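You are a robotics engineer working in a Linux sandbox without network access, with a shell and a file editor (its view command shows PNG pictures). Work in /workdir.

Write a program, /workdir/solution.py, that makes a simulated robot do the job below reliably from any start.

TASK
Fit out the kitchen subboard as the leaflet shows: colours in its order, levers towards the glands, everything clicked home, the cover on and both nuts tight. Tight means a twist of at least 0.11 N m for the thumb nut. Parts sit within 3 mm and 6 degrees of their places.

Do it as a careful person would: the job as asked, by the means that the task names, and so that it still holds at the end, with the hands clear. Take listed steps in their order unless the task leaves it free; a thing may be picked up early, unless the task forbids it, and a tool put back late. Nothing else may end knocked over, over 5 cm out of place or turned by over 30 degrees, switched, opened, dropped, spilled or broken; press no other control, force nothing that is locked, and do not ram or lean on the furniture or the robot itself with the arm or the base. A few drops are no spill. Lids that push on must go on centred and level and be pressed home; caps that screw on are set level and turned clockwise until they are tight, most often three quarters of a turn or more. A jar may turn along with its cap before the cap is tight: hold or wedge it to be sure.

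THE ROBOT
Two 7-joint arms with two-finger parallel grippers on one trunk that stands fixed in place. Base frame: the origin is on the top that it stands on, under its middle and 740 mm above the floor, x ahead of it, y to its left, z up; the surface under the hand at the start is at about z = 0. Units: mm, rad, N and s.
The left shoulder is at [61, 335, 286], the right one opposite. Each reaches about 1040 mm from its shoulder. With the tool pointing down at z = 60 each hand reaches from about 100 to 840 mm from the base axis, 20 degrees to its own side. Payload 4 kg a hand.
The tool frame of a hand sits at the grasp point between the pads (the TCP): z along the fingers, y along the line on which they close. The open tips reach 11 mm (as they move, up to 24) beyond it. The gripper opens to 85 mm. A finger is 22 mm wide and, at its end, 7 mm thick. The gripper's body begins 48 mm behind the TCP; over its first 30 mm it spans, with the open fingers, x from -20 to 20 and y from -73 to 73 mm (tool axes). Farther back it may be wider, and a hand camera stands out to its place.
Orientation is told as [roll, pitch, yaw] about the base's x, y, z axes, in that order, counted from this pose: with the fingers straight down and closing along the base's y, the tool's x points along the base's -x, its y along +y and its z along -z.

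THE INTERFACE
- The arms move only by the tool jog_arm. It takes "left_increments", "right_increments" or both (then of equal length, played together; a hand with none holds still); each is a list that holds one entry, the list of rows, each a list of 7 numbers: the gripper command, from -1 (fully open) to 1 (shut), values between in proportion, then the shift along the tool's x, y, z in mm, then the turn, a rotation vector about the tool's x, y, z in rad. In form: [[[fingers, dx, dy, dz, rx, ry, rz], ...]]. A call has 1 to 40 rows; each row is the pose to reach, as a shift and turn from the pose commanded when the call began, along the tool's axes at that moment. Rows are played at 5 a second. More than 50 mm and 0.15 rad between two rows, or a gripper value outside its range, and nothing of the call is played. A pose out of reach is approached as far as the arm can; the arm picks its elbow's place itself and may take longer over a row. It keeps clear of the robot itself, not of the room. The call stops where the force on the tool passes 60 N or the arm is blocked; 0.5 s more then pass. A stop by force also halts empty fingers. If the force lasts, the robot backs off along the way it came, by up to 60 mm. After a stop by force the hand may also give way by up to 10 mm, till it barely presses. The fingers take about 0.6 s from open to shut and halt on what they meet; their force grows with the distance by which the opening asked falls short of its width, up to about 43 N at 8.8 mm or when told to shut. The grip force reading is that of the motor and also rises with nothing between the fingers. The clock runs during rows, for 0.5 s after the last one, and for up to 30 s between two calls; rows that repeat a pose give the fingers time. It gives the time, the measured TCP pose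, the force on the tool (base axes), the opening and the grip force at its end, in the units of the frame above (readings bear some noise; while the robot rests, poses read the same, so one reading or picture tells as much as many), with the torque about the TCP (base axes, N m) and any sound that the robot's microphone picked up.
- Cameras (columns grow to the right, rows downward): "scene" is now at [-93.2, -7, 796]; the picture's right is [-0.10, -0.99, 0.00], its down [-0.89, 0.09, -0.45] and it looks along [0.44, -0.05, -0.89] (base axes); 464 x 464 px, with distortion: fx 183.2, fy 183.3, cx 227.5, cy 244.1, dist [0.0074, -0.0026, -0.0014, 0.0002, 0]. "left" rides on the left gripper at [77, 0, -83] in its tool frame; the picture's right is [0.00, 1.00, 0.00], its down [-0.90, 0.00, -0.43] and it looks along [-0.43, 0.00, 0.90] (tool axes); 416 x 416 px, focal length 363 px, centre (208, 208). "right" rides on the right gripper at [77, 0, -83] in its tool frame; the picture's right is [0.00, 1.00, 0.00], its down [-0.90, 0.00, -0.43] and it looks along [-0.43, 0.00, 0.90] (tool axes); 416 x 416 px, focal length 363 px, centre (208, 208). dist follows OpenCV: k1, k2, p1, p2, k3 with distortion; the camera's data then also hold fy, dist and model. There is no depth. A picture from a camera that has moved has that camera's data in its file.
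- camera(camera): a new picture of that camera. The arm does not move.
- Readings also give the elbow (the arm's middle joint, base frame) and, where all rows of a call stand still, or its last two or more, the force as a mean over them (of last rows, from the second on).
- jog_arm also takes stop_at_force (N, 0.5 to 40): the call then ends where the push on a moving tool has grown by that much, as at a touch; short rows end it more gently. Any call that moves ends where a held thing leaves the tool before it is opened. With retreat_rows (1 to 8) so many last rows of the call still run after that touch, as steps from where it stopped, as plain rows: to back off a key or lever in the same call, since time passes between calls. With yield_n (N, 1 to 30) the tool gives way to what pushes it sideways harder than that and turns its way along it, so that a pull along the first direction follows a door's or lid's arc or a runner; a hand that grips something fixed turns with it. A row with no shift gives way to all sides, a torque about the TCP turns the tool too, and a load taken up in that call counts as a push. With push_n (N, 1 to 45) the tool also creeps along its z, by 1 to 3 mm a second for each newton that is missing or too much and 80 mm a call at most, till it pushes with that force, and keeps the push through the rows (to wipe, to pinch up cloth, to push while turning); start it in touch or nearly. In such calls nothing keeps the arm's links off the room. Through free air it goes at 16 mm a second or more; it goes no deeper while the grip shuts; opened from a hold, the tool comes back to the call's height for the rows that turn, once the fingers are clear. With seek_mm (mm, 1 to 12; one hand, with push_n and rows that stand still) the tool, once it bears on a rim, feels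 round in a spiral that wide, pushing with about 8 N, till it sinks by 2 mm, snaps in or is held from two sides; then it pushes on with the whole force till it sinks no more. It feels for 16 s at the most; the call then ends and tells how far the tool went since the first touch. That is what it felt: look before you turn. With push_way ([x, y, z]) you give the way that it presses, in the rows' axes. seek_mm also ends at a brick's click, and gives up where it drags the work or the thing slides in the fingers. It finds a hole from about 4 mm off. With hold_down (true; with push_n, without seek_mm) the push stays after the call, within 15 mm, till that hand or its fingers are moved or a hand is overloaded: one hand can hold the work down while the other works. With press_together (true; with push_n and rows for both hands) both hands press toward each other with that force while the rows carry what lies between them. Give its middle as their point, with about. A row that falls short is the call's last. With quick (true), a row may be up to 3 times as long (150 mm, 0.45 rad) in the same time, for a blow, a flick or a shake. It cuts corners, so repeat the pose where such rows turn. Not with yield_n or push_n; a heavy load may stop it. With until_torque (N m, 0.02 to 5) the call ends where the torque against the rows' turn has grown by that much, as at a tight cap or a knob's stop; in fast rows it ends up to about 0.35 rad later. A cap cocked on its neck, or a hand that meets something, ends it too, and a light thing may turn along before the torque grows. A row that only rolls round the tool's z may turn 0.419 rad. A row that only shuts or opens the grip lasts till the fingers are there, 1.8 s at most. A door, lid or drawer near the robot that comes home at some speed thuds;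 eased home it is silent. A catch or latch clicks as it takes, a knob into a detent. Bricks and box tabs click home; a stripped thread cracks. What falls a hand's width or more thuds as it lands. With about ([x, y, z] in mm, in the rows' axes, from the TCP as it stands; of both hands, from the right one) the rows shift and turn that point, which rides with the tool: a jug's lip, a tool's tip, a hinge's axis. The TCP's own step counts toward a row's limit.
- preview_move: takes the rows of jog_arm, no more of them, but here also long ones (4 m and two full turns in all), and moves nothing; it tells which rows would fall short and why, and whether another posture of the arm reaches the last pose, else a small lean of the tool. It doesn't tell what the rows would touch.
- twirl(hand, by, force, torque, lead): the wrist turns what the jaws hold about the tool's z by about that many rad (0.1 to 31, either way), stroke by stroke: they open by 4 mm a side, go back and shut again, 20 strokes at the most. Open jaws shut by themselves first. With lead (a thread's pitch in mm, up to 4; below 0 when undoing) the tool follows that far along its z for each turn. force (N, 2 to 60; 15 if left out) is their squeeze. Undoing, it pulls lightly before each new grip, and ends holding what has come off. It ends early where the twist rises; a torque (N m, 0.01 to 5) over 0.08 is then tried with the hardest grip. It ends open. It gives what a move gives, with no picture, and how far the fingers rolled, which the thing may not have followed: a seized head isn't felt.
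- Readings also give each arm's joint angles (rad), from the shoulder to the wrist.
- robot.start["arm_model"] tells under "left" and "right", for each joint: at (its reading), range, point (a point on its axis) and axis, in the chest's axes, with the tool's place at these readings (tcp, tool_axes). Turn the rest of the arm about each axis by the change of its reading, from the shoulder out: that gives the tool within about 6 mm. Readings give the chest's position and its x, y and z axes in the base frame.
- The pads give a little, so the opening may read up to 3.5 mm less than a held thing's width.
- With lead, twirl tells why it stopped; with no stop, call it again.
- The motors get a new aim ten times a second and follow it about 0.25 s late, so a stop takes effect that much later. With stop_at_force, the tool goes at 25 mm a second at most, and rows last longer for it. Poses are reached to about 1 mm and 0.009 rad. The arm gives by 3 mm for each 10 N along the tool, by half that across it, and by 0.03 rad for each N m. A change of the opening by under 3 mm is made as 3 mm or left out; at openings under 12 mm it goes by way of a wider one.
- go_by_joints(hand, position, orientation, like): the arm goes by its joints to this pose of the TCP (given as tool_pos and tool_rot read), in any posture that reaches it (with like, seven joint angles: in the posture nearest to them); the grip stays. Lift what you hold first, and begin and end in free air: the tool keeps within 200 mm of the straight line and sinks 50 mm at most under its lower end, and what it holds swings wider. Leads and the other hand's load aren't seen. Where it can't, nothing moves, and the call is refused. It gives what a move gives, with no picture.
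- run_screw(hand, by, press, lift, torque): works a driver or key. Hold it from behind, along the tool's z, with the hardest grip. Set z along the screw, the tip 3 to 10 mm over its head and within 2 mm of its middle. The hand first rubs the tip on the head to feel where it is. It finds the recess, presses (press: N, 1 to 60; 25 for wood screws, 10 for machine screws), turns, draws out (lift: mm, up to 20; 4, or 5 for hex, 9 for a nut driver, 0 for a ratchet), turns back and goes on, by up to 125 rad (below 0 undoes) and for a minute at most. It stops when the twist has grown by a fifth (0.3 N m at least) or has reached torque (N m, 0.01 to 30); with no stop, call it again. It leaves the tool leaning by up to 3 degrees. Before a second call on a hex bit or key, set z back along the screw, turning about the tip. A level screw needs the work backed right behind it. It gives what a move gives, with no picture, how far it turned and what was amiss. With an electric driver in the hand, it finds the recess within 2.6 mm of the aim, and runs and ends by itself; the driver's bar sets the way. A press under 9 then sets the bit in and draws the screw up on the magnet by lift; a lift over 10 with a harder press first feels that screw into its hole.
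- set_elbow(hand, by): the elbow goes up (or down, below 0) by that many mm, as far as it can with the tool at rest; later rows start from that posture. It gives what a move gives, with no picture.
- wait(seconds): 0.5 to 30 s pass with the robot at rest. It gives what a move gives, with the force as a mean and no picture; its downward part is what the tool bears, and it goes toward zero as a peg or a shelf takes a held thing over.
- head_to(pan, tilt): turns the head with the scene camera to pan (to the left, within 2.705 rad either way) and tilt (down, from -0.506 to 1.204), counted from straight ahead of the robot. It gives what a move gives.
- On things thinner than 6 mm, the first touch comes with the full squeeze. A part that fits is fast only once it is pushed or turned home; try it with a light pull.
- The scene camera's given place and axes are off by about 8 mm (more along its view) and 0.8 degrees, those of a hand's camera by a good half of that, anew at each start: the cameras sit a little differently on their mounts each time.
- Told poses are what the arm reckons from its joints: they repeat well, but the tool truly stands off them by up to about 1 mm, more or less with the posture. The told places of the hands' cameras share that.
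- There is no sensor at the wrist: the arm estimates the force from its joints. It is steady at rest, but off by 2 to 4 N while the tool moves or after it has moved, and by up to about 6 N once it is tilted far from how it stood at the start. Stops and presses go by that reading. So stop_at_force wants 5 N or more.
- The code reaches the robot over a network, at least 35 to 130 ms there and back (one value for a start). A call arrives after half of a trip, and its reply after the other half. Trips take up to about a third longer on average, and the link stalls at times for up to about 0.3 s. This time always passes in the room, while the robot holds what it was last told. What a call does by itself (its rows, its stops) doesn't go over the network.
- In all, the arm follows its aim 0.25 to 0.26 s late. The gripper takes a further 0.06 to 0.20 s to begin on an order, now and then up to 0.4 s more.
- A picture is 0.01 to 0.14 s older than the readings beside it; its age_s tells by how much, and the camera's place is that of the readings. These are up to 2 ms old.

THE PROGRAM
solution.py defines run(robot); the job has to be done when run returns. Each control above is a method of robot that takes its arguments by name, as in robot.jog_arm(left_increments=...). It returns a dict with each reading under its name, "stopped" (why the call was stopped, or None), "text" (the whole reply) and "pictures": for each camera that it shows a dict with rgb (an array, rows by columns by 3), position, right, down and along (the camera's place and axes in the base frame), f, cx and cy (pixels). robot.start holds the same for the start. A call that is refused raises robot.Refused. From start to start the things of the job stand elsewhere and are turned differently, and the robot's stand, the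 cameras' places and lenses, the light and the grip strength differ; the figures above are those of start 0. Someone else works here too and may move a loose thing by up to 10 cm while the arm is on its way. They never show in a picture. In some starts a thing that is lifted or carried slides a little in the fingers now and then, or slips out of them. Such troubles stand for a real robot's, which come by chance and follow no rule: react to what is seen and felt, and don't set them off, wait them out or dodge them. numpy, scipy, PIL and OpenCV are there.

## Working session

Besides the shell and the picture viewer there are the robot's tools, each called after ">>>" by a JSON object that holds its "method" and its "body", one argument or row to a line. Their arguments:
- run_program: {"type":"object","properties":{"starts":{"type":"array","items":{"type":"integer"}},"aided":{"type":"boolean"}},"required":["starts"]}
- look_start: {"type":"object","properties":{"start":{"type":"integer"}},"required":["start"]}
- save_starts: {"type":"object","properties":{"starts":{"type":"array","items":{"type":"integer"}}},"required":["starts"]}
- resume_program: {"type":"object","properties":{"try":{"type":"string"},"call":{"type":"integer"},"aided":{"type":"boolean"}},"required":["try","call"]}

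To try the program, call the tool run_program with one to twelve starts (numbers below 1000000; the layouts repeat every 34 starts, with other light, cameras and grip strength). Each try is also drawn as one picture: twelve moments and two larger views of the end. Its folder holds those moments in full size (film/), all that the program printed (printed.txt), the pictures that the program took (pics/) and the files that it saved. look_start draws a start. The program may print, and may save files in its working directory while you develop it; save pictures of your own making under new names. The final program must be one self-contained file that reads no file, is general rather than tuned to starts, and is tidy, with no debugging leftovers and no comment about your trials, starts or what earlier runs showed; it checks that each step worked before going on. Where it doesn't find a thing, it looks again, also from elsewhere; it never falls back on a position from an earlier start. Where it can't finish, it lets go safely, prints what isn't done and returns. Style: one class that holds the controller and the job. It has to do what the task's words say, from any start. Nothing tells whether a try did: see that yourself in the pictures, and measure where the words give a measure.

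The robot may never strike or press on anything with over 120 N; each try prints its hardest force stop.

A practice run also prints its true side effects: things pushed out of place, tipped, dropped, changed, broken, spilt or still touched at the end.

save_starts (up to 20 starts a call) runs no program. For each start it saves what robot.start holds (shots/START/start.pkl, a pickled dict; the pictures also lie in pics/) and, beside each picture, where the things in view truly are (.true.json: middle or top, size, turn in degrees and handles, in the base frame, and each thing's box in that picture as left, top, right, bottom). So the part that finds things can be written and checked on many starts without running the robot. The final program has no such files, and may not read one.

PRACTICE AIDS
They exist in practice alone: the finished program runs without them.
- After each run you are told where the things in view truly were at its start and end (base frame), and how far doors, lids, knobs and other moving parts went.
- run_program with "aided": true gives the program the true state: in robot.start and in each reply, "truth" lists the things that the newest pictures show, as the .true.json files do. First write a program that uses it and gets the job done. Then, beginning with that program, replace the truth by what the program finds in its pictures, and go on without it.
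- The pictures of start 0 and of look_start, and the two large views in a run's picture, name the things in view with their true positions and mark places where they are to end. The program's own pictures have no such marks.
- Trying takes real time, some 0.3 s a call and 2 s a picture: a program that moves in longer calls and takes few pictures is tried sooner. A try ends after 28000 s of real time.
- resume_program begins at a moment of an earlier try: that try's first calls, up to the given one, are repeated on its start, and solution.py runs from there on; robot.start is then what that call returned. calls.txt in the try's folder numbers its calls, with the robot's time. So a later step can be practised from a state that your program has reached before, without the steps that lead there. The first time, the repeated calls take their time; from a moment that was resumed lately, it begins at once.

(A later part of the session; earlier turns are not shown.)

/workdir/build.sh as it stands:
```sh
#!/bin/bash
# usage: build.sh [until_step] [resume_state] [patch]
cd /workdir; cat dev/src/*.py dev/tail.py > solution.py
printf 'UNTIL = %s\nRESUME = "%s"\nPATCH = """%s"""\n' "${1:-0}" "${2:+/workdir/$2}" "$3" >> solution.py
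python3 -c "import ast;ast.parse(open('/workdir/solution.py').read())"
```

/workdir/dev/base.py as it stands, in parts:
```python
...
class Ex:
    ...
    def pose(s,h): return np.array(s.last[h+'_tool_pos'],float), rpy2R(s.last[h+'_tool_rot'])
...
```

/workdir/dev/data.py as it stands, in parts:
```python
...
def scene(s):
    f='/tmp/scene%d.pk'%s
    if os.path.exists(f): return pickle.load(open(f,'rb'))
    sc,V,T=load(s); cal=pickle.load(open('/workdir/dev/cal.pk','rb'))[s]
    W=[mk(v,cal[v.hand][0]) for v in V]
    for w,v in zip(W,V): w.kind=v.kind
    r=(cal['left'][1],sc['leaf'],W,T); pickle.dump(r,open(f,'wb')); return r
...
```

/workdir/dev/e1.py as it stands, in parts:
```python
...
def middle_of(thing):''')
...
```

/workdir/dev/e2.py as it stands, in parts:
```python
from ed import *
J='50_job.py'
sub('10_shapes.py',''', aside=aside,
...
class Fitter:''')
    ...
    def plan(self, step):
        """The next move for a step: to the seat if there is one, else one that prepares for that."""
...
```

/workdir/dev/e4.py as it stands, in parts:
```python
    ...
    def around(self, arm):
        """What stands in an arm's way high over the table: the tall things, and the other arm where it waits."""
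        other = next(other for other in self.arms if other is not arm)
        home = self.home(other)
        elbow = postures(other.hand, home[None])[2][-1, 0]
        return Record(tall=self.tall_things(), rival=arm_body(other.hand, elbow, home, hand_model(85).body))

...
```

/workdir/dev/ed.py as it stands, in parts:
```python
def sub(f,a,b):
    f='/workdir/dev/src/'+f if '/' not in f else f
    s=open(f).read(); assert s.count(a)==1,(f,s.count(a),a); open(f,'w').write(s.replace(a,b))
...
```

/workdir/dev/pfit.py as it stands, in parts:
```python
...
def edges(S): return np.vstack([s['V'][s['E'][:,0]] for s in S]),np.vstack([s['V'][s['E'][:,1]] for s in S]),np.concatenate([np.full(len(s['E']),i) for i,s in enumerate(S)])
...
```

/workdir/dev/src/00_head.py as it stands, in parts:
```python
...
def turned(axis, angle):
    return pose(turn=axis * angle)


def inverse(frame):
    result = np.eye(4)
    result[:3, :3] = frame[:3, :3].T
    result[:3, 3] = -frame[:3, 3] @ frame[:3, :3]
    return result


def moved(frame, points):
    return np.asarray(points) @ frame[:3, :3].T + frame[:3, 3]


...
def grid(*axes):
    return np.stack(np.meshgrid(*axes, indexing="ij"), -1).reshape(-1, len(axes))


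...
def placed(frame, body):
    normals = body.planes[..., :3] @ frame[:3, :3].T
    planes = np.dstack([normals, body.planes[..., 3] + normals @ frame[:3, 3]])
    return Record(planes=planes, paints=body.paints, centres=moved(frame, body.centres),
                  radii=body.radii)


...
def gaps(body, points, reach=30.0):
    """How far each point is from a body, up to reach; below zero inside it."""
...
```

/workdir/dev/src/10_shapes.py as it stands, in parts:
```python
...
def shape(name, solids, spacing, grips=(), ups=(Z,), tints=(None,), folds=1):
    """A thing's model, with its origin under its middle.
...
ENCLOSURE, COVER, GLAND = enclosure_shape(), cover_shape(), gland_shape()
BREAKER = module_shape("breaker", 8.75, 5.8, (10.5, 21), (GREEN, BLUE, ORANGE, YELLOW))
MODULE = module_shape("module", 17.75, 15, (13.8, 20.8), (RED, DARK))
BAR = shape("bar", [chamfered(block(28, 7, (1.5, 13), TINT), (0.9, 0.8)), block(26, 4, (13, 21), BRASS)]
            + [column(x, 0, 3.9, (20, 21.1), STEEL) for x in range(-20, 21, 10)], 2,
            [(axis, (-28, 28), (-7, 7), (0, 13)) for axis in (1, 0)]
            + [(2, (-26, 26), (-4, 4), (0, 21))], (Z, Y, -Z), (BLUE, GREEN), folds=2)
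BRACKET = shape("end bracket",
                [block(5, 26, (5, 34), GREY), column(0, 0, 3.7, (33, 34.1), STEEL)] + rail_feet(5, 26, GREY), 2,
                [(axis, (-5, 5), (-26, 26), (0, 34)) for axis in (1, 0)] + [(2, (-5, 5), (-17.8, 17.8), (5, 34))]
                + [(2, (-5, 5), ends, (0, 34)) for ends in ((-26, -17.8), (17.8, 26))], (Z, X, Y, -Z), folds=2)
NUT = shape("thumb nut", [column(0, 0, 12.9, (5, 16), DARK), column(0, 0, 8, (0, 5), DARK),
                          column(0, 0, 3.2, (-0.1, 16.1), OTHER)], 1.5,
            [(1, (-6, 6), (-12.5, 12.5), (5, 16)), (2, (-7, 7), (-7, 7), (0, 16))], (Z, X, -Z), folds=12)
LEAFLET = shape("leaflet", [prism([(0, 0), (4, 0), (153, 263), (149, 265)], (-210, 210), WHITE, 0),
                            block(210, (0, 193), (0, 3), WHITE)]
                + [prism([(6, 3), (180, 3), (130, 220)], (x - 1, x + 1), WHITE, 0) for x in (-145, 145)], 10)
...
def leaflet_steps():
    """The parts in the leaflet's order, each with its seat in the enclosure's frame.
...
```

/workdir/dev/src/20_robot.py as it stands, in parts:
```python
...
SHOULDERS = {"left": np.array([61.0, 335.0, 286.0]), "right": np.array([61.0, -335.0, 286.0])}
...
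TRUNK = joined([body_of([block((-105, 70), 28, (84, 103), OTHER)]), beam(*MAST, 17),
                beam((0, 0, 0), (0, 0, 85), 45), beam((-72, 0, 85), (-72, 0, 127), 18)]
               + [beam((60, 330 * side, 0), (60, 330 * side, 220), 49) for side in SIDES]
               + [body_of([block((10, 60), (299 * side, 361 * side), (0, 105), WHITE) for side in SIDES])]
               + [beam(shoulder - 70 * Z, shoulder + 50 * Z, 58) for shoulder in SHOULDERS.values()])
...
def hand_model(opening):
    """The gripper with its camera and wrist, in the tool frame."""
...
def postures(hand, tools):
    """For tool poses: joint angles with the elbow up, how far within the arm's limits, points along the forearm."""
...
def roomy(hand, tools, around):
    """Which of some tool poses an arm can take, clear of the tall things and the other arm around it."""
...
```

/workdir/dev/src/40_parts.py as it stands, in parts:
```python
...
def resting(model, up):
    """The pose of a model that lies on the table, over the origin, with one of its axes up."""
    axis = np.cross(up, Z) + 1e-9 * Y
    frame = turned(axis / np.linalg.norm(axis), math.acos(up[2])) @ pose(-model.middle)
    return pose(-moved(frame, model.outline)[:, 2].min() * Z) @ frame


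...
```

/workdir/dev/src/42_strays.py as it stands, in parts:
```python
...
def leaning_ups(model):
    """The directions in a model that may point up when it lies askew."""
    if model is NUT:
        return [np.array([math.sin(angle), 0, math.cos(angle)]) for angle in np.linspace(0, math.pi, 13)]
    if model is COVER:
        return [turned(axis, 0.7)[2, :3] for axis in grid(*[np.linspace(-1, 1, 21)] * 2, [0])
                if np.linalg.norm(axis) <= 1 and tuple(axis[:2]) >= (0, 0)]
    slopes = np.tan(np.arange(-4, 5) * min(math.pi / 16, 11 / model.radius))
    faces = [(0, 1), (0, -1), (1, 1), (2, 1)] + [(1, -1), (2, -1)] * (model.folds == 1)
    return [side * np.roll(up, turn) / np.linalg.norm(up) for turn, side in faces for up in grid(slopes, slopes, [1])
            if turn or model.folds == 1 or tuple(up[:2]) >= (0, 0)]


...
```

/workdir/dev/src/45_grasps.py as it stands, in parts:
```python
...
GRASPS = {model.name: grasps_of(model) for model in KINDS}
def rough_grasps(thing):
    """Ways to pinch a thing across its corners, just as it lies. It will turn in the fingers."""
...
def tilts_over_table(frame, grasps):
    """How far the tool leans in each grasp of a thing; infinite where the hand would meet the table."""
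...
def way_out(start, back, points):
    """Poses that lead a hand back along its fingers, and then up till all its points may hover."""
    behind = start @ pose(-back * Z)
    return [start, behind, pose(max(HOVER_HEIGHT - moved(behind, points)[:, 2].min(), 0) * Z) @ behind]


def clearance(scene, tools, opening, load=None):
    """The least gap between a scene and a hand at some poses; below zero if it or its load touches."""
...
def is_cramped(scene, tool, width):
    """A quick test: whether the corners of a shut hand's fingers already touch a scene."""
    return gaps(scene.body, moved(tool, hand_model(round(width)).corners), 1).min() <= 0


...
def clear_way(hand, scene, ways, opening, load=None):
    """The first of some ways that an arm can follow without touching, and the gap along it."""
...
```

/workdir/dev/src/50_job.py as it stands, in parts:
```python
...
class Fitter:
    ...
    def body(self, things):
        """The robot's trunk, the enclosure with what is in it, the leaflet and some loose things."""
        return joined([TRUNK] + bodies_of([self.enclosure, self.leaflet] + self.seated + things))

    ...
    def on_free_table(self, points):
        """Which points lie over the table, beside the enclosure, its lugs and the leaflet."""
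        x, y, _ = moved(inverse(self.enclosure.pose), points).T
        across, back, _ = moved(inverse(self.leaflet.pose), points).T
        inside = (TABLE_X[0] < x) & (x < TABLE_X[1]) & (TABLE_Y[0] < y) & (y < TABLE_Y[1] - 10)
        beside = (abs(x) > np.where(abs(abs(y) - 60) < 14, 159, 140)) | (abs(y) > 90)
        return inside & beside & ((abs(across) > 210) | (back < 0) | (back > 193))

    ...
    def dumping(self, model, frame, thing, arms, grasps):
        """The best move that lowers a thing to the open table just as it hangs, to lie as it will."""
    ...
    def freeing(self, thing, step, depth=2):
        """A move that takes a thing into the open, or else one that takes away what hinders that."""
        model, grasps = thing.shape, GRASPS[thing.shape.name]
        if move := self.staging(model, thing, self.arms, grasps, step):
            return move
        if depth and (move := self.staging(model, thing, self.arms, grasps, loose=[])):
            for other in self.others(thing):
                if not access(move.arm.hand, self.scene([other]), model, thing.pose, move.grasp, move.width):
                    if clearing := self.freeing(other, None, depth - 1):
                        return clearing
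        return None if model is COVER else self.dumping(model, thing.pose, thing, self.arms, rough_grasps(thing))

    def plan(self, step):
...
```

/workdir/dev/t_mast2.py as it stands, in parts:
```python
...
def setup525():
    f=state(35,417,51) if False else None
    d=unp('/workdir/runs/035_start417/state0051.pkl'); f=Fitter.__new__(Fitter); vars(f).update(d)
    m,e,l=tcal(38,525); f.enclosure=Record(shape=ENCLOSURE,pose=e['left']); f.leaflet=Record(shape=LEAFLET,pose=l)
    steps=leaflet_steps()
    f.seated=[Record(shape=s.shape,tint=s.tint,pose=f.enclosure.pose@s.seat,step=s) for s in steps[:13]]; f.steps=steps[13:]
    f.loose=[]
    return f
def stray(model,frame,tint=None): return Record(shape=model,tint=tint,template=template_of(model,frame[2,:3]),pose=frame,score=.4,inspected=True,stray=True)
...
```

```bash
cd /workdir/dev; export OMP_NUM_THREADS=1; cat > t_cover.py <<'E'
"""how often a part that lies close to something fixed gets a plan: t_cover.py first last [tag]"""
exec(open('/workdir/dev/t_mast2.py').read())
from scipy.spatial import ConvexHull
def stable_ups(model):
    pts=model.outline; P=grid(*(np.linspace(l,h,25) for l,h in zip(model.low,model.high))); com=P[gaps(model.body,P,1)<0].mean(0)
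    H=ConvexHull(pts); out=[]
    for s,eq in zip(H.simplices,H.equations):
        q=com-(com@eq[:3]+eq[3])*eq[:3]; A=pts[s]; b=np.linalg.lstsq(np.vstack([A.T,np.ones(3)]),np.r_[q,1],rcond=None)[0]
        if (b>-1e-6).all() and not any(u@-eq[:3]>.995 for u in out): out.append(-eq[:3])
    return out
MODELS=[BREAKER]*5+[MODULE]*2+[GLAND]*3+[BAR]*2+[BRACKET,NUT,NUT]
UPS={m.name:stable_ups(m) for m in set_ } if (set_:=[BREAKER,MODULE,GLAND,BAR,BRACKET,NUT]) else None
def case(n):
    rng=np.random.default_rng(n); f=setup525(); model=MODELS[rng.integers(len(MODELS))]; steps=leaflet_steps()
    k=rng.choice([i for i,s in enumerate(steps) if s.shape is model]); f.steps=steps[k:]
    f.seated=[Record(shape=s.shape,tint=s.tint,pose=f.enclosure.pose@s.seat,step=s) for s in steps[:k]]
    where=('mast','mast','arm','enc','leaf')[rng.integers(5)]; world=f.body([])
    near={'mast':TRUNK,'arm':TRUNK,'enc':placed(f.enclosure.pose,ENCLOSURE.body),'leaf':placed(f.leaflet.pose,LEAFLET.body)}[where]
    centre,r={'mast':((0,0),140),'arm':((60,330*rng.choice([-1,1])),130),'enc':(f.enclosure.pose[:2,3],230),'leaf':(f.leaflet.pose[:2,3],280)}[where]
    up=UPS[model.name][rng.integers(len(UPS[model.name]))]; rest=turned(Z,rng.uniform(0,7))@resting(model,up); want=rng.uniform(.3,12)
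    for _ in range(5000):
        p=np.r_[centre+rng.uniform(-r,r,2),0]; fr=pose(p)@rest; pts=moved(fr,np.vstack([model.outline,model.edges[0]]))
        if p[0]>-10 and f.on_free_table(p[None])[0] and gaps(world,pts).min()>.2 and gaps(near,pts).min()<want: break
    th=stray(model,fr,f.steps[0].tint); th.stray=not any(up@u>.99 for u in model.ups); f.loose=[th]
    return f,th,where
if sys.argv[0].endswith('t_cover.py'):
    ns=range(int(sys.argv[1]),int(sys.argv[2])) if ',' not in sys.argv[1] else map(int,sys.argv[1].strip(',').split(','))
    for n in ns:
        f,th,where=case(n); t=time.time()
        try: mv=f.plan(f.steps[0])
        except RuntimeError: mv=None
        print(n,where,th.shape.name,middle_of(th).round(),th.pose[2,:3].round(1)+0,'NONE' if not mv else 'seat' if mv.step else 'rough' if mv.rough else 'stage',round(time.time()-t),flush=True)
E
(python3 t_cover.py 0 80 > /tmp/c0.txt 2>&1 &) ; timeout 560 python3 t_cover.py 80 160 > /tmp/c1.txt 2>&1; wc -l /tmp/c?.txt; cat /tmp/c?.txt | grep -v 'stage\|seat'
```

```text
  79 /tmp/c0.txt
  46 /tmp/c1.txt
 125 total
2 mast end bracket [ 49. -17.  26.] [0. 1. 0.] NONE 27
4 leaf bar [ 747. -315.   11.] [ 0.  0. -1.] rough 25
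8 mast bar [ -6. -72.   7.] [ 0. -1.  0.] rough 4
10 mast bar [ 30. -47.  28.] [-1.   0.  -0.2] rough 5
13 leaf thumb nut [482.  -5.  11.] [-0.7  0.2  0.7] rough 9
18 mast thumb nut [48. 35. 11.] [0.5 0.5 0.7] rough 8
20 mast thumb nut [33. 54. 11.] [-0.5 -0.5  0.7] rough 7
28 mast gland [ 56. -26.   6.] [0. 1. 0.] NONE 8
29 arm thumb nut [  1. 370.  11.] [-0.7 -0.2  0.7] rough 10
39 mast thumb nut [ 45. -38.  12.] [ 0.3 -1.   0. ] rough 8
52 mast thumb nut [39. 47. 11.] [ 0.5 -0.5  0.7] rough 10
55 enc thumb nut [435. -17.  11.] [-0.7 -0.2  0.7] rough 11
58 arm gland [ 40. 268.  14.] [-1.  0.  0.] rough 9
66 mast thumb nut [27. 54. 12.] [0.7 0.7 0. ] rough 14
68 arm gland [ 17. 385.  10.] [ 0.  0. -1.] NONE 12
70 mast gland [ 23. -59.   6.] [ 0. -1.  0.] NONE 7
71 arm thumb nut [ 28. 282.  12.] [ 1.  -0.3  0. ] NONE 27
73 arm end bracket [ 48. 393.  26.] [0. 1. 0.] NONE 27
76 arm gland [117. 298.   6.] [ 0. -1.  0.] rough 7
80 mast thumb nut [ 43. -37.  12.] [-1.   0.3  0. ] rough 7
86 mast thumb nut [56. 13. 11.] [-0.2  0.7  0.7] NONE 7
89 arm end bracket [  54. -275.   26.] [ 0. -1.  0.] rough 10
90 mast gland [  2. -53.  10.] [ 0.  0. -1.] rough 10
91 mast bar [54. 14. 11.] [0. 0. 1.] rough 7
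99 enc thumb nut [220. -44.  11.] [0.7 0.2 0.7] rough 12
105 leaf breaker [ 724. -142.   43.] [ 0. -1.  0.] NONE 101
106 arm gland [  40. -388.   10.] [ 0.  0. -1.] NONE 8
107 leaf breaker [ 742. -253.   35.] [ 0.  -0.3 -1. ] NONE 13
108 leaf breaker [690.  99.  37.] [ 0.  -0.7 -0.7] rough 114
114 leaf breaker [ 735. -250.   43.] [0. 1. 0.] NONE 59
115 mast gland [19. 48. 10.] [ 0.  0. -1.] rough 12
```

```bash
cd /workdir/dev; export OMP_NUM_THREADS=1; cat ed.py; python3 - <<'E'
exec(open('/workdir/dev/ed.py').read())
sub('50_job.py','''        return None if model is COVER else self.dumping(model, thing.pose, thing, self.arms, rough_grasps(thing))
''','''        if model is COVER:
            return None
        return (self.dumping(model, thing.pose, thing, self.arms, rough_grasps(thing))
                or self.dumping(model, thing.pose, thing, self.arms, grasps))
''')
E
(python3 t_cover.py 2,28,68,70 > /tmp/c0.txt 2>&1 &); python3 t_cover.py 71,73,86,106 > /tmp/c1.txt 2>&1; python3 t_mast2.py | head -1; cat /tmp/c?.txt
```

```text
def sub(f,a,b):
    f='/workdir/dev/src/'+f if '/' not in f else f
    s=open(f).read(); assert s.count(a)==1,(f,s.count(a),a); open(f,'w').write(s.replace(a,b))
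def body(f,start,end,new):
    f='/workdir/dev/src/'+f
    s=open(f).read(); assert s.count(start)==1,(s.count(start),start); i=s.index(start); j=s.index(end,i+1) if end else len(s); open(f,'w').write(s[:i]+new+s[j:])
('right', np.int64(18), True, 19.234722278702847, array([406.37, 180.24,  77.38]), array([-0.  ,  0.71, -0.7 ])) 95.20882487297058
2 mast end bracket [ 49. -17.  26.] [0. 1. 0.] rough 36
28 mast gland [ 56. -26.   6.] [0. 1. 0.] NONE 13
68 arm gland [ 17. 385.  10.] [ 0.  0. -1.] NONE 15
70 mast gland [ 23. -59.   6.] [ 0. -1.  0.] rough 11
71 arm thumb nut [ 28. 282.  12.] [ 1.  -0.3  0. ] NONE 42
73 arm end bracket [ 48. 393.  26.] [0. 1. 0.] NONE 30
86 mast thumb nut [56. 13. 11.] [-0.2  0.7  0.7] NONE 22
106 arm gland [  40. -388.   10.] [ 0.  0. -1.] NONE 9
```

```bash
cd /workdir/dev; export OMP_NUM_THREADS=1; diff -r src src_bak9; cat > t_why.py <<'E'
exec(open('/workdir/dev/t_cover.py').read())
for n in map(int,sys.argv[1:]):
    f,th,where=case(n); model=th.shape; sc=f.scene([],rough=True); G=GRASPS[model.name]; tl=tilts_over_table(th.pose,G); C=collections.Counter(); ex=[]
    ks=np.nonzero(np.isfinite(tl))[0]
    for k in ks[::max(1,len(ks)//1500)]:
        tool=th.pose@G.poses[k]; w=G.widths[k]
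        if is_cramped(sc,tool,w+7.5) or clearance(sc,[tool],w+7.5)<=0: C['hand']+=1; continue
        for h in SHOULDERS:
            if not roomy(h,tool[None],sc.around[h])[0]: C['reach' if postures(h,tool[None])[1][0]<=0 else 'room']+=1; continue
            load=moved(inverse(G.poses[k]),model.outline); pts=np.vstack([hand_model(round(w)).sparse,load])
            a=clear_way(h,sc,(way_out(pose(6*Z)@tool,b,pts) for b in (0,45,110)),w,load)[0]
            b=clear_way(h,sc,(way_out(tool,b,hand_model(round(w)).sparse) for b in (45,110)),w+7.5)[0]
            C['loaded' if a else 'noloaded','empty' if b else 'noempty']+=1
    print(n,model.name,middle_of(th).round(),'gap',gaps(TRUNK,moved(th.pose,model.outline)).min().round(1),dict(C),flush=True)
E
python3 t_why.py 28 68 71 73 86 106
```

```text
diff -r src/50_job.py src_bak9/50_job.py
760,763c760
<         if model is COVER:
<             return None
<         return (self.dumping(model, thing.pose, thing, self.arms, rough_grasps(thing))
<                 or self.dumping(model, thing.pose, thing, self.arms, grasps))
---
>         return None if model is COVER else self.dumping(model, thing.pose, thing, self.arms, rough_grasps(thing))
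28 gland [ 56. -26.   6.] gap 0.4 {'hand': 1429, 'reach': 6}
68 gland [ 17. 385.  10.] gap 8.8 {'hand': 1684, 'reach': 6}
71 thumb nut [ 28. 282.  12.] gap 0.9 {'hand': 1722}
73 end bracket [ 48. 393.  26.] gap 11.0 {'hand': 1525, 'reach': 38}
86 thumb nut [56. 13. 11.] gap 0.6 {'hand': 2426}
106 gland [  40. -388.   10.] gap 4.1 {'hand': 1686, 'reach': 2}
```

```bash
cd /workdir
./build.sh -1
```

```text
(no output)
```

>>> {"method": "run_program", "body": {
  "starts": [525],
  "aided": true
}}

```text
start 525: the program ran to its end; ended at 166 s after 52 calls; force stops 0; side effects: none; picture: runs/039_start525/film.png
truly, at the start (base frame, mm): cable gland middle [173.0, -56.0, 10.0], turned 120.0 degrees; cable gland middle [116.0, -134.0, 10.0], turned -167.0 degrees; cable gland middle [125.0, -260.0, 10.0], turned -13.0 degrees; cable gland middle [175.0, -184.0, 10.0], turned 98.0 degrees; board cover middle [329.0, -470.0, 23.0], turned 79.0 degrees; red main switch middle [544.0, 288.0, 18.0], turned 84.0 degrees; black safety module middle [350.0, 356.0, 18.0], turned 74.0 degrees; green breaker middle [355.0, 221.0, 38.0], turned -87.0 degrees; green breaker middle [201.0, 167.0, 38.0], turned -91.0 degrees; blue breaker middle [372.0, 100.0, 38.0], turned -72.0 degrees; blue breaker middle [129.0, 240.0, 38.0], turned -72.0 degrees; blue breaker middle [448.0, 170.0, 38.0], turned -90.0 degrees; orange breaker middle [144.0, 58.0, 38.0], turned -111.0 degrees; yellow breaker middle [394.0, 272.0, 38.0], turned -94.0 degrees; yellow breaker middle [254.0, 217.0, 38.0], turned -112.0 degrees; end bracket middle [502.0, -131.0, 5.0], turned 7.0 degrees
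truly, at the end (base frame, mm): cable gland middle [173.0, -56.0, 10.0], turned 120.0 degrees; cable gland middle [116.0, -134.0, 10.0], turned -167.0 degrees; cable gland middle [125.0, -260.0, 10.0], turned -13.0 degrees; cable gland middle [175.0, -184.0, 10.0], turned 98.0 degrees; board cover middle [329.0, -470.0, 23.0], turned 79.0 degrees; red main switch middle [544.0, 288.0, 18.0], turned 84.0 degrees; black safety module middle [350.0, 356.0, 18.0], turned 74.0 degrees; green breaker middle [355.0, 221.0, 38.0], turned -87.0 degrees; green breaker middle [201.0, 167.0, 38.0], turned -91.0 degrees; blue breaker middle [372.0, 100.0, 38.0], turned -72.0 degrees; blue breaker middle [129.0, 240.0, 38.0], turned -72.0 degrees; blue breaker middle [448.0, 170.0, 38.0], turned -90.0 degrees; orange breaker middle [144.0, 58.0, 38.0], turned -111.0 degrees; yellow breaker middle [394.0, 272.0, 38.0], turned -94.0 degrees; yellow breaker middle [254.0, 217.0, 38.0], turned -112.0 degrees; end bracket middle [502.0, -131.0, 5.0], turned 7.0 degrees
left 20 troubles 0 calls 52 pictures 19 real 183 cpu 72
```

```bash
cd /workdir; ls runs/039_start525/state*; ./build.sh 15 runs/039_start525/state0052.pkl "
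f.seated = [Record(shape=s.shape, tint=s.tint, pose=f.enclosure.pose @ s.seat, step=s) for s in f.steps[:13]]
f.steps = f.steps[13:]
f.loose = [t for t in f.loose if t.shape in (COVER, BRACKET, NUT) or t.tint == YELLOW]
f.catches = sum(p.step.force == CLICK_FORCE for p in f.seated)
hand = min(f.arms, key=f.width).hand
f.last_slip = [f.tool(hand)[:3, 3]]; f.last_seen = list(f.last_slip)
for a in f.arms: a.aim = f.tool(a.hand); a.parked = False; a.opening = 0 if a.hand == hand else 85
f.say('RESUMED', [name_of(s) for s in f.steps], [told(t) for t in f.loose], f.last_slip)
"
```

```text
runs/039_start525/state0052.pkl
```

>>> {"method": "resume_program", "body": {
  "try": "038_start525",
  "call": 458,
  "aided": true
}}

```text
start 525: the program ran to its end; ended at 1489 s after 156 calls; force stops 0; side effects: none; picture: runs/040_start525/film.png
truly, at the start (base frame, mm): cable gland middle [173.0, -56.0, 10.0], turned 120.0 degrees; cable gland middle [116.0, -134.0, 10.0], turned -167.0 degrees; cable gland middle [125.0, -260.0, 10.0], turned -13.0 degrees; cable gland middle [175.0, -184.0, 10.0], turned 98.0 degrees; board cover middle [329.0, -470.0, 23.0], turned 79.0 degrees; red main switch middle [544.0, 288.0, 18.0], turned 84.0 degrees; black safety module middle [350.0, 356.0, 18.0], turned 74.0 degrees; green breaker middle [355.0, 221.0, 38.0], turned -87.0 degrees; green breaker middle [201.0, 167.0, 38.0], turned -91.0 degrees; blue breaker middle [372.0, 100.0, 38.0], turned -72.0 degrees; blue breaker middle [129.0, 240.0, 38.0], turned -72.0 degrees; blue breaker middle [448.0, 170.0, 38.0], turned -90.0 degrees; orange breaker middle [144.0, 58.0, 38.0], turned -111.0 degrees; yellow breaker middle [394.0, 272.0, 38.0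], turned -94.0 degrees; yellow breaker middle [254.0, 217.0, 38.0], turned -112.0 degrees; end bracket middle [502.0, -131.0, 5.0], turned 7.0 degrees
truly, at the end (base frame, mm): cable gland middle [239.0, -121.0, 20.0], turned 90.0 degrees; cable gland middle [239.0, -79.0, 20.0], turned -90.0 degrees; cable gland middle [239.0, -163.0, 20.0], turned -90.0 degrees; cable gland middle [239.0, -37.0, 20.0], turned 90.0 degrees; board cover middle [329.0, -470.0, 23.0], turned 79.0 degrees; red main switch middle [327.0, -10.0, 45.0], turned -90.0 degrees; black safety module middle [327.0, -46.0, 45.0], turned -90.0 degrees; green breaker middle [327.0, -73.0, 45.0], turned -90.0 degrees; green breaker middle [327.0, -91.0, 45.0], turned -90.0 degrees; blue breaker middle [327.0, -109.0, 45.0], turned -90.0 degrees; blue breaker middle [327.0, -145.0, 45.0], turned -90.0 degrees; blue breaker middle [327.0, -127.0, 45.0], turned -90.0 degrees; orange breaker middle [327.0, -163.0, 45.0], turned -90.0 degrees; yellow breaker middle [327.0, -181.0, 45.0], turned -90.0 degrees; yellow breaker middle [327.0, -199.0, 45.0], turned -90.0 degrees; end bracket middle [502.0, -131.0, 5.0], turned 7.0 degrees
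left 4 troubles 0 calls 208 pictures 54 real 692 cpu 301
```

```bash
cd /workdir; grep -v '^   [0-9]\|^    [a-z]\|^      ' runs/040_start525/log.txt | cut -c1-220; awk '/PICK/{n++} n==1' runs/040_start525/log.txt | cut -c1-170 | head -24
```

```text
RESUMED ['orange breaker', 'yellow breaker', 'yellow breaker', 'end bracket', 'cover', 'thumb nut', 'thumb nut'] ['thumb nut@[106.7, -214.8, 8.0] yaw-12 up[0.0, 0.0, 1.0] s0.66', 'end bracket@[502.6, -131.2, 4.9] yaw-147
SEARCH call 52 ['orange breaker'] [[261.0, -38.0, 179.0]]
  hunt [67.0, -9.0, -0.0] cpu 12
  hunted ['orange breaker@[91.8, -3.4, 38.3] yaw-101 up[-0.0, 1.0, -1.0] s0.30'] weak [] cpu 83
FOUND 8 views ['orange breaker@[91.8, -3.4, 38.3] yaw-101 up[-0.0, 1.0, -1.0] s0.30 STRAY'] missing []
ATTEMPT call 71 step 13 orange breaker t1092 cpu 83
 PICK right orange breaker@[91.8, -3.4, 38.3] yaw-101 up[-0.0, 1.0, -1.0] s0.30 w18 tilt 38>38 cost 21 open 34 ROUGH
SEARCH call 82 ['orange breaker'] [[407.0, 141.0, 77.0]]
  hunt [387.0, 160.0, -0.0] cpu 207
  hunted ['orange breaker@[387.0, 160.5, 38.0] yaw-135 up[-0.0, 1.0, -1.0] s0.40'] weak [] cpu 278
FOUND 8 views ['orange breaker@[387.0, 160.5, 38.0] yaw-135 up[-0.0, 1.0, -1.0] s0.40 STRAY'] missing []
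ATTEMPT call 99 step 13 orange breaker t1207 cpu 278
 PICK right orange breaker@[387.0, 160.5, 38.0] yaw-135 up[-0.0, 1.0, -1.0] s0.40 w49 tilt 60>45 cost 73 open 65 to [235.0, 381.0, 11.0]
SEARCH call 112 ['orange breaker'] [[235.0, 381.0, 11.0]]
FOUND 1 views ['orange breaker@[268.3, 401.0, 8.7] yaw-55 up[1.0, -0.0, -0.0] s0.68'] missing []
ATTEMPT call 115 step 13 orange breaker t1278 cpu 285
 PICK left orange breaker@[268.3, 401.0, 8.7] yaw-55 up[1.0, -0.0, -0.0] s0.68 w45 tilt 45>45 cost 52 open 61 to [548.0, 200.0, 2.0]
ATTEMPT call 133 step 13 orange breaker t1339 cpu 289
 PICK left orange breaker@[547.5, 200.2, 38.0] yaw90 up[0.0, 0.0, 1.0] s1.00 w45 tilt 0>0 cost 10 open 61 SEAT
ATTEMPT call 159 step 14 yellow breaker t1396 cpu 293
 PICK left yellow breaker@[394.7, 272.2, 37.8] yaw-94 up[-0.0, -0.0, 1.0] s0.61 w45 tilt 0>0 cost 10 open 61 SEAT
ATTEMPT call 183 step 15 yellow breaker t1438 cpu 297
 PICK right yellow breaker@[254.0, 217.8, 38.0] yaw-112 up[-0.0, 0.0, 1.0] s0.65 w45 tilt 0>0 cost 12 open 61 SEAT
ATTEMPT call 208 step 16 end bracket t1489 cpu 301
 PICK right orange breaker@[91.8, -3.4, 38.3] yaw-101 up[-0.0, 1.0, -1.0] s0.30 w18 tilt 38>38 cost 21 open 34 ROUGH
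   72 t1129 r go_  {'dq': 0.03} -> [125.6, -9.9, 131.6] F [-2.0, -2.0, -0.0] w 85.1
   73 t1130 r jog 2r [0.0, 0.0, 0.0]  -> [125.5, -9.9, 131.5] F [-2.0, -2.0, -0.0] w 33.6
   74 t1135 r jog 6r [29.7, 0.3, 81.7] {'stop_at_force': 10} -> [98.8, -5.4, 48.3] F [-1.0, -1.0, -0.0] w 33.6
   75 t1136 r jog 2r [0.0, 0.0, 0.0]  -> [99.0, -5.4, 49.0] F [-2.0, -2.0, -1.0] w 17.6
   76 t1138 r jog 7r [-43.3, -0.4, -100.2]  -> [126.2, -10.7, 154.1] F [-2.0, -1.0, -3.0] w 17.6
   77 t1141 r go_  {'dq': 0.01} -> [392.7, 155.3, 154.3] F [-2.0, -4.0, -1.0] w 17.6
   78 t1146 r jog 6r [53.4, 0.1, 68.6] {'stop_at_force': 10} -> [392.1, 155.6, 67.2] F [-2.0, -1.0, -1.0] w 17.6
   79 t1148 r jog 3r [19.6, 0.0, 24.7] {'stop_at_force': 7} -> [392.5, 155.9, 49.3] F [-3.0, -2.0, -0.0] w 17.6 stopped=stopped in row 2 (right hand): the force on the to
    over [0.36, -8.06, 8.19] [-0.3, -0.0, -0.2]
   81 t1151 r jog 2r [0.0, 0.0, 0.0]  -> [392.2, 155.1, 49.3] F [-2.0, -1.0, -0.0] w 34.6
   82 t1152 r jog 5r [-28.7, 0.0, -81.8]  -> [411.7, 135.5, 132.2] F [0.0, -1.0, 0.0] w 34.6
SEARCH call 82 ['orange breaker'] [[407.0, 141.0, 77.0]]
   83 t1154 r jog 2r [0.0, 0.0, 0.0]  -> [411.5, 135.4, 131.2] F [-1.0, -1.0, 1.0] w 85.1
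   84 t1157 r go_  {'dq': 0.03} -> [443.6, 124.0, 327.5] F [0.0, 2.0, -1.0] w 85.1
   85 picture right
   86 t1161 r go_  {'dq': 0.02} -> [266.0, 180.1, 332.7] F [-0.0, 1.0, 1.0] w 85.1
   87 picture right
   88 t1166 r go_  {'dq': 0.03} -> [394.2, 40.3, 333.4] F [1.0, 2.0, 1.0] w 85.1
   89 picture right
  hunt [387.0, 160.0, -0.0] cpu 207
   90 t1169 r go_  {'dq': 0.02} -> [370.4, 160.9, 219.6] F [1.0, -0.0, 1.0] w 85.1
   91 picture right
   92 t1176 r go_  {'dq': 0.03} -> [370.9, 210.6, 212.0] F [-1.0, -1.0, 0.0] w 85.1
```

```bash
cd /workdir; export OMP_NUM_THREADS=1; cp -r dev/src dev/src_bak10; cat dev/src/*.py > solution.py; awk 'length>120' solution.py | wc -l; python3 dev/unused.py; python3 -c "import solution"; grep -c "open(\|pickle\|truth\|imwrite" solution.py; ls runs | grep -c "start6[0-9][0-9]"
```

```text
0
unused global run
unused method __init__
2409 lines
0
0
```

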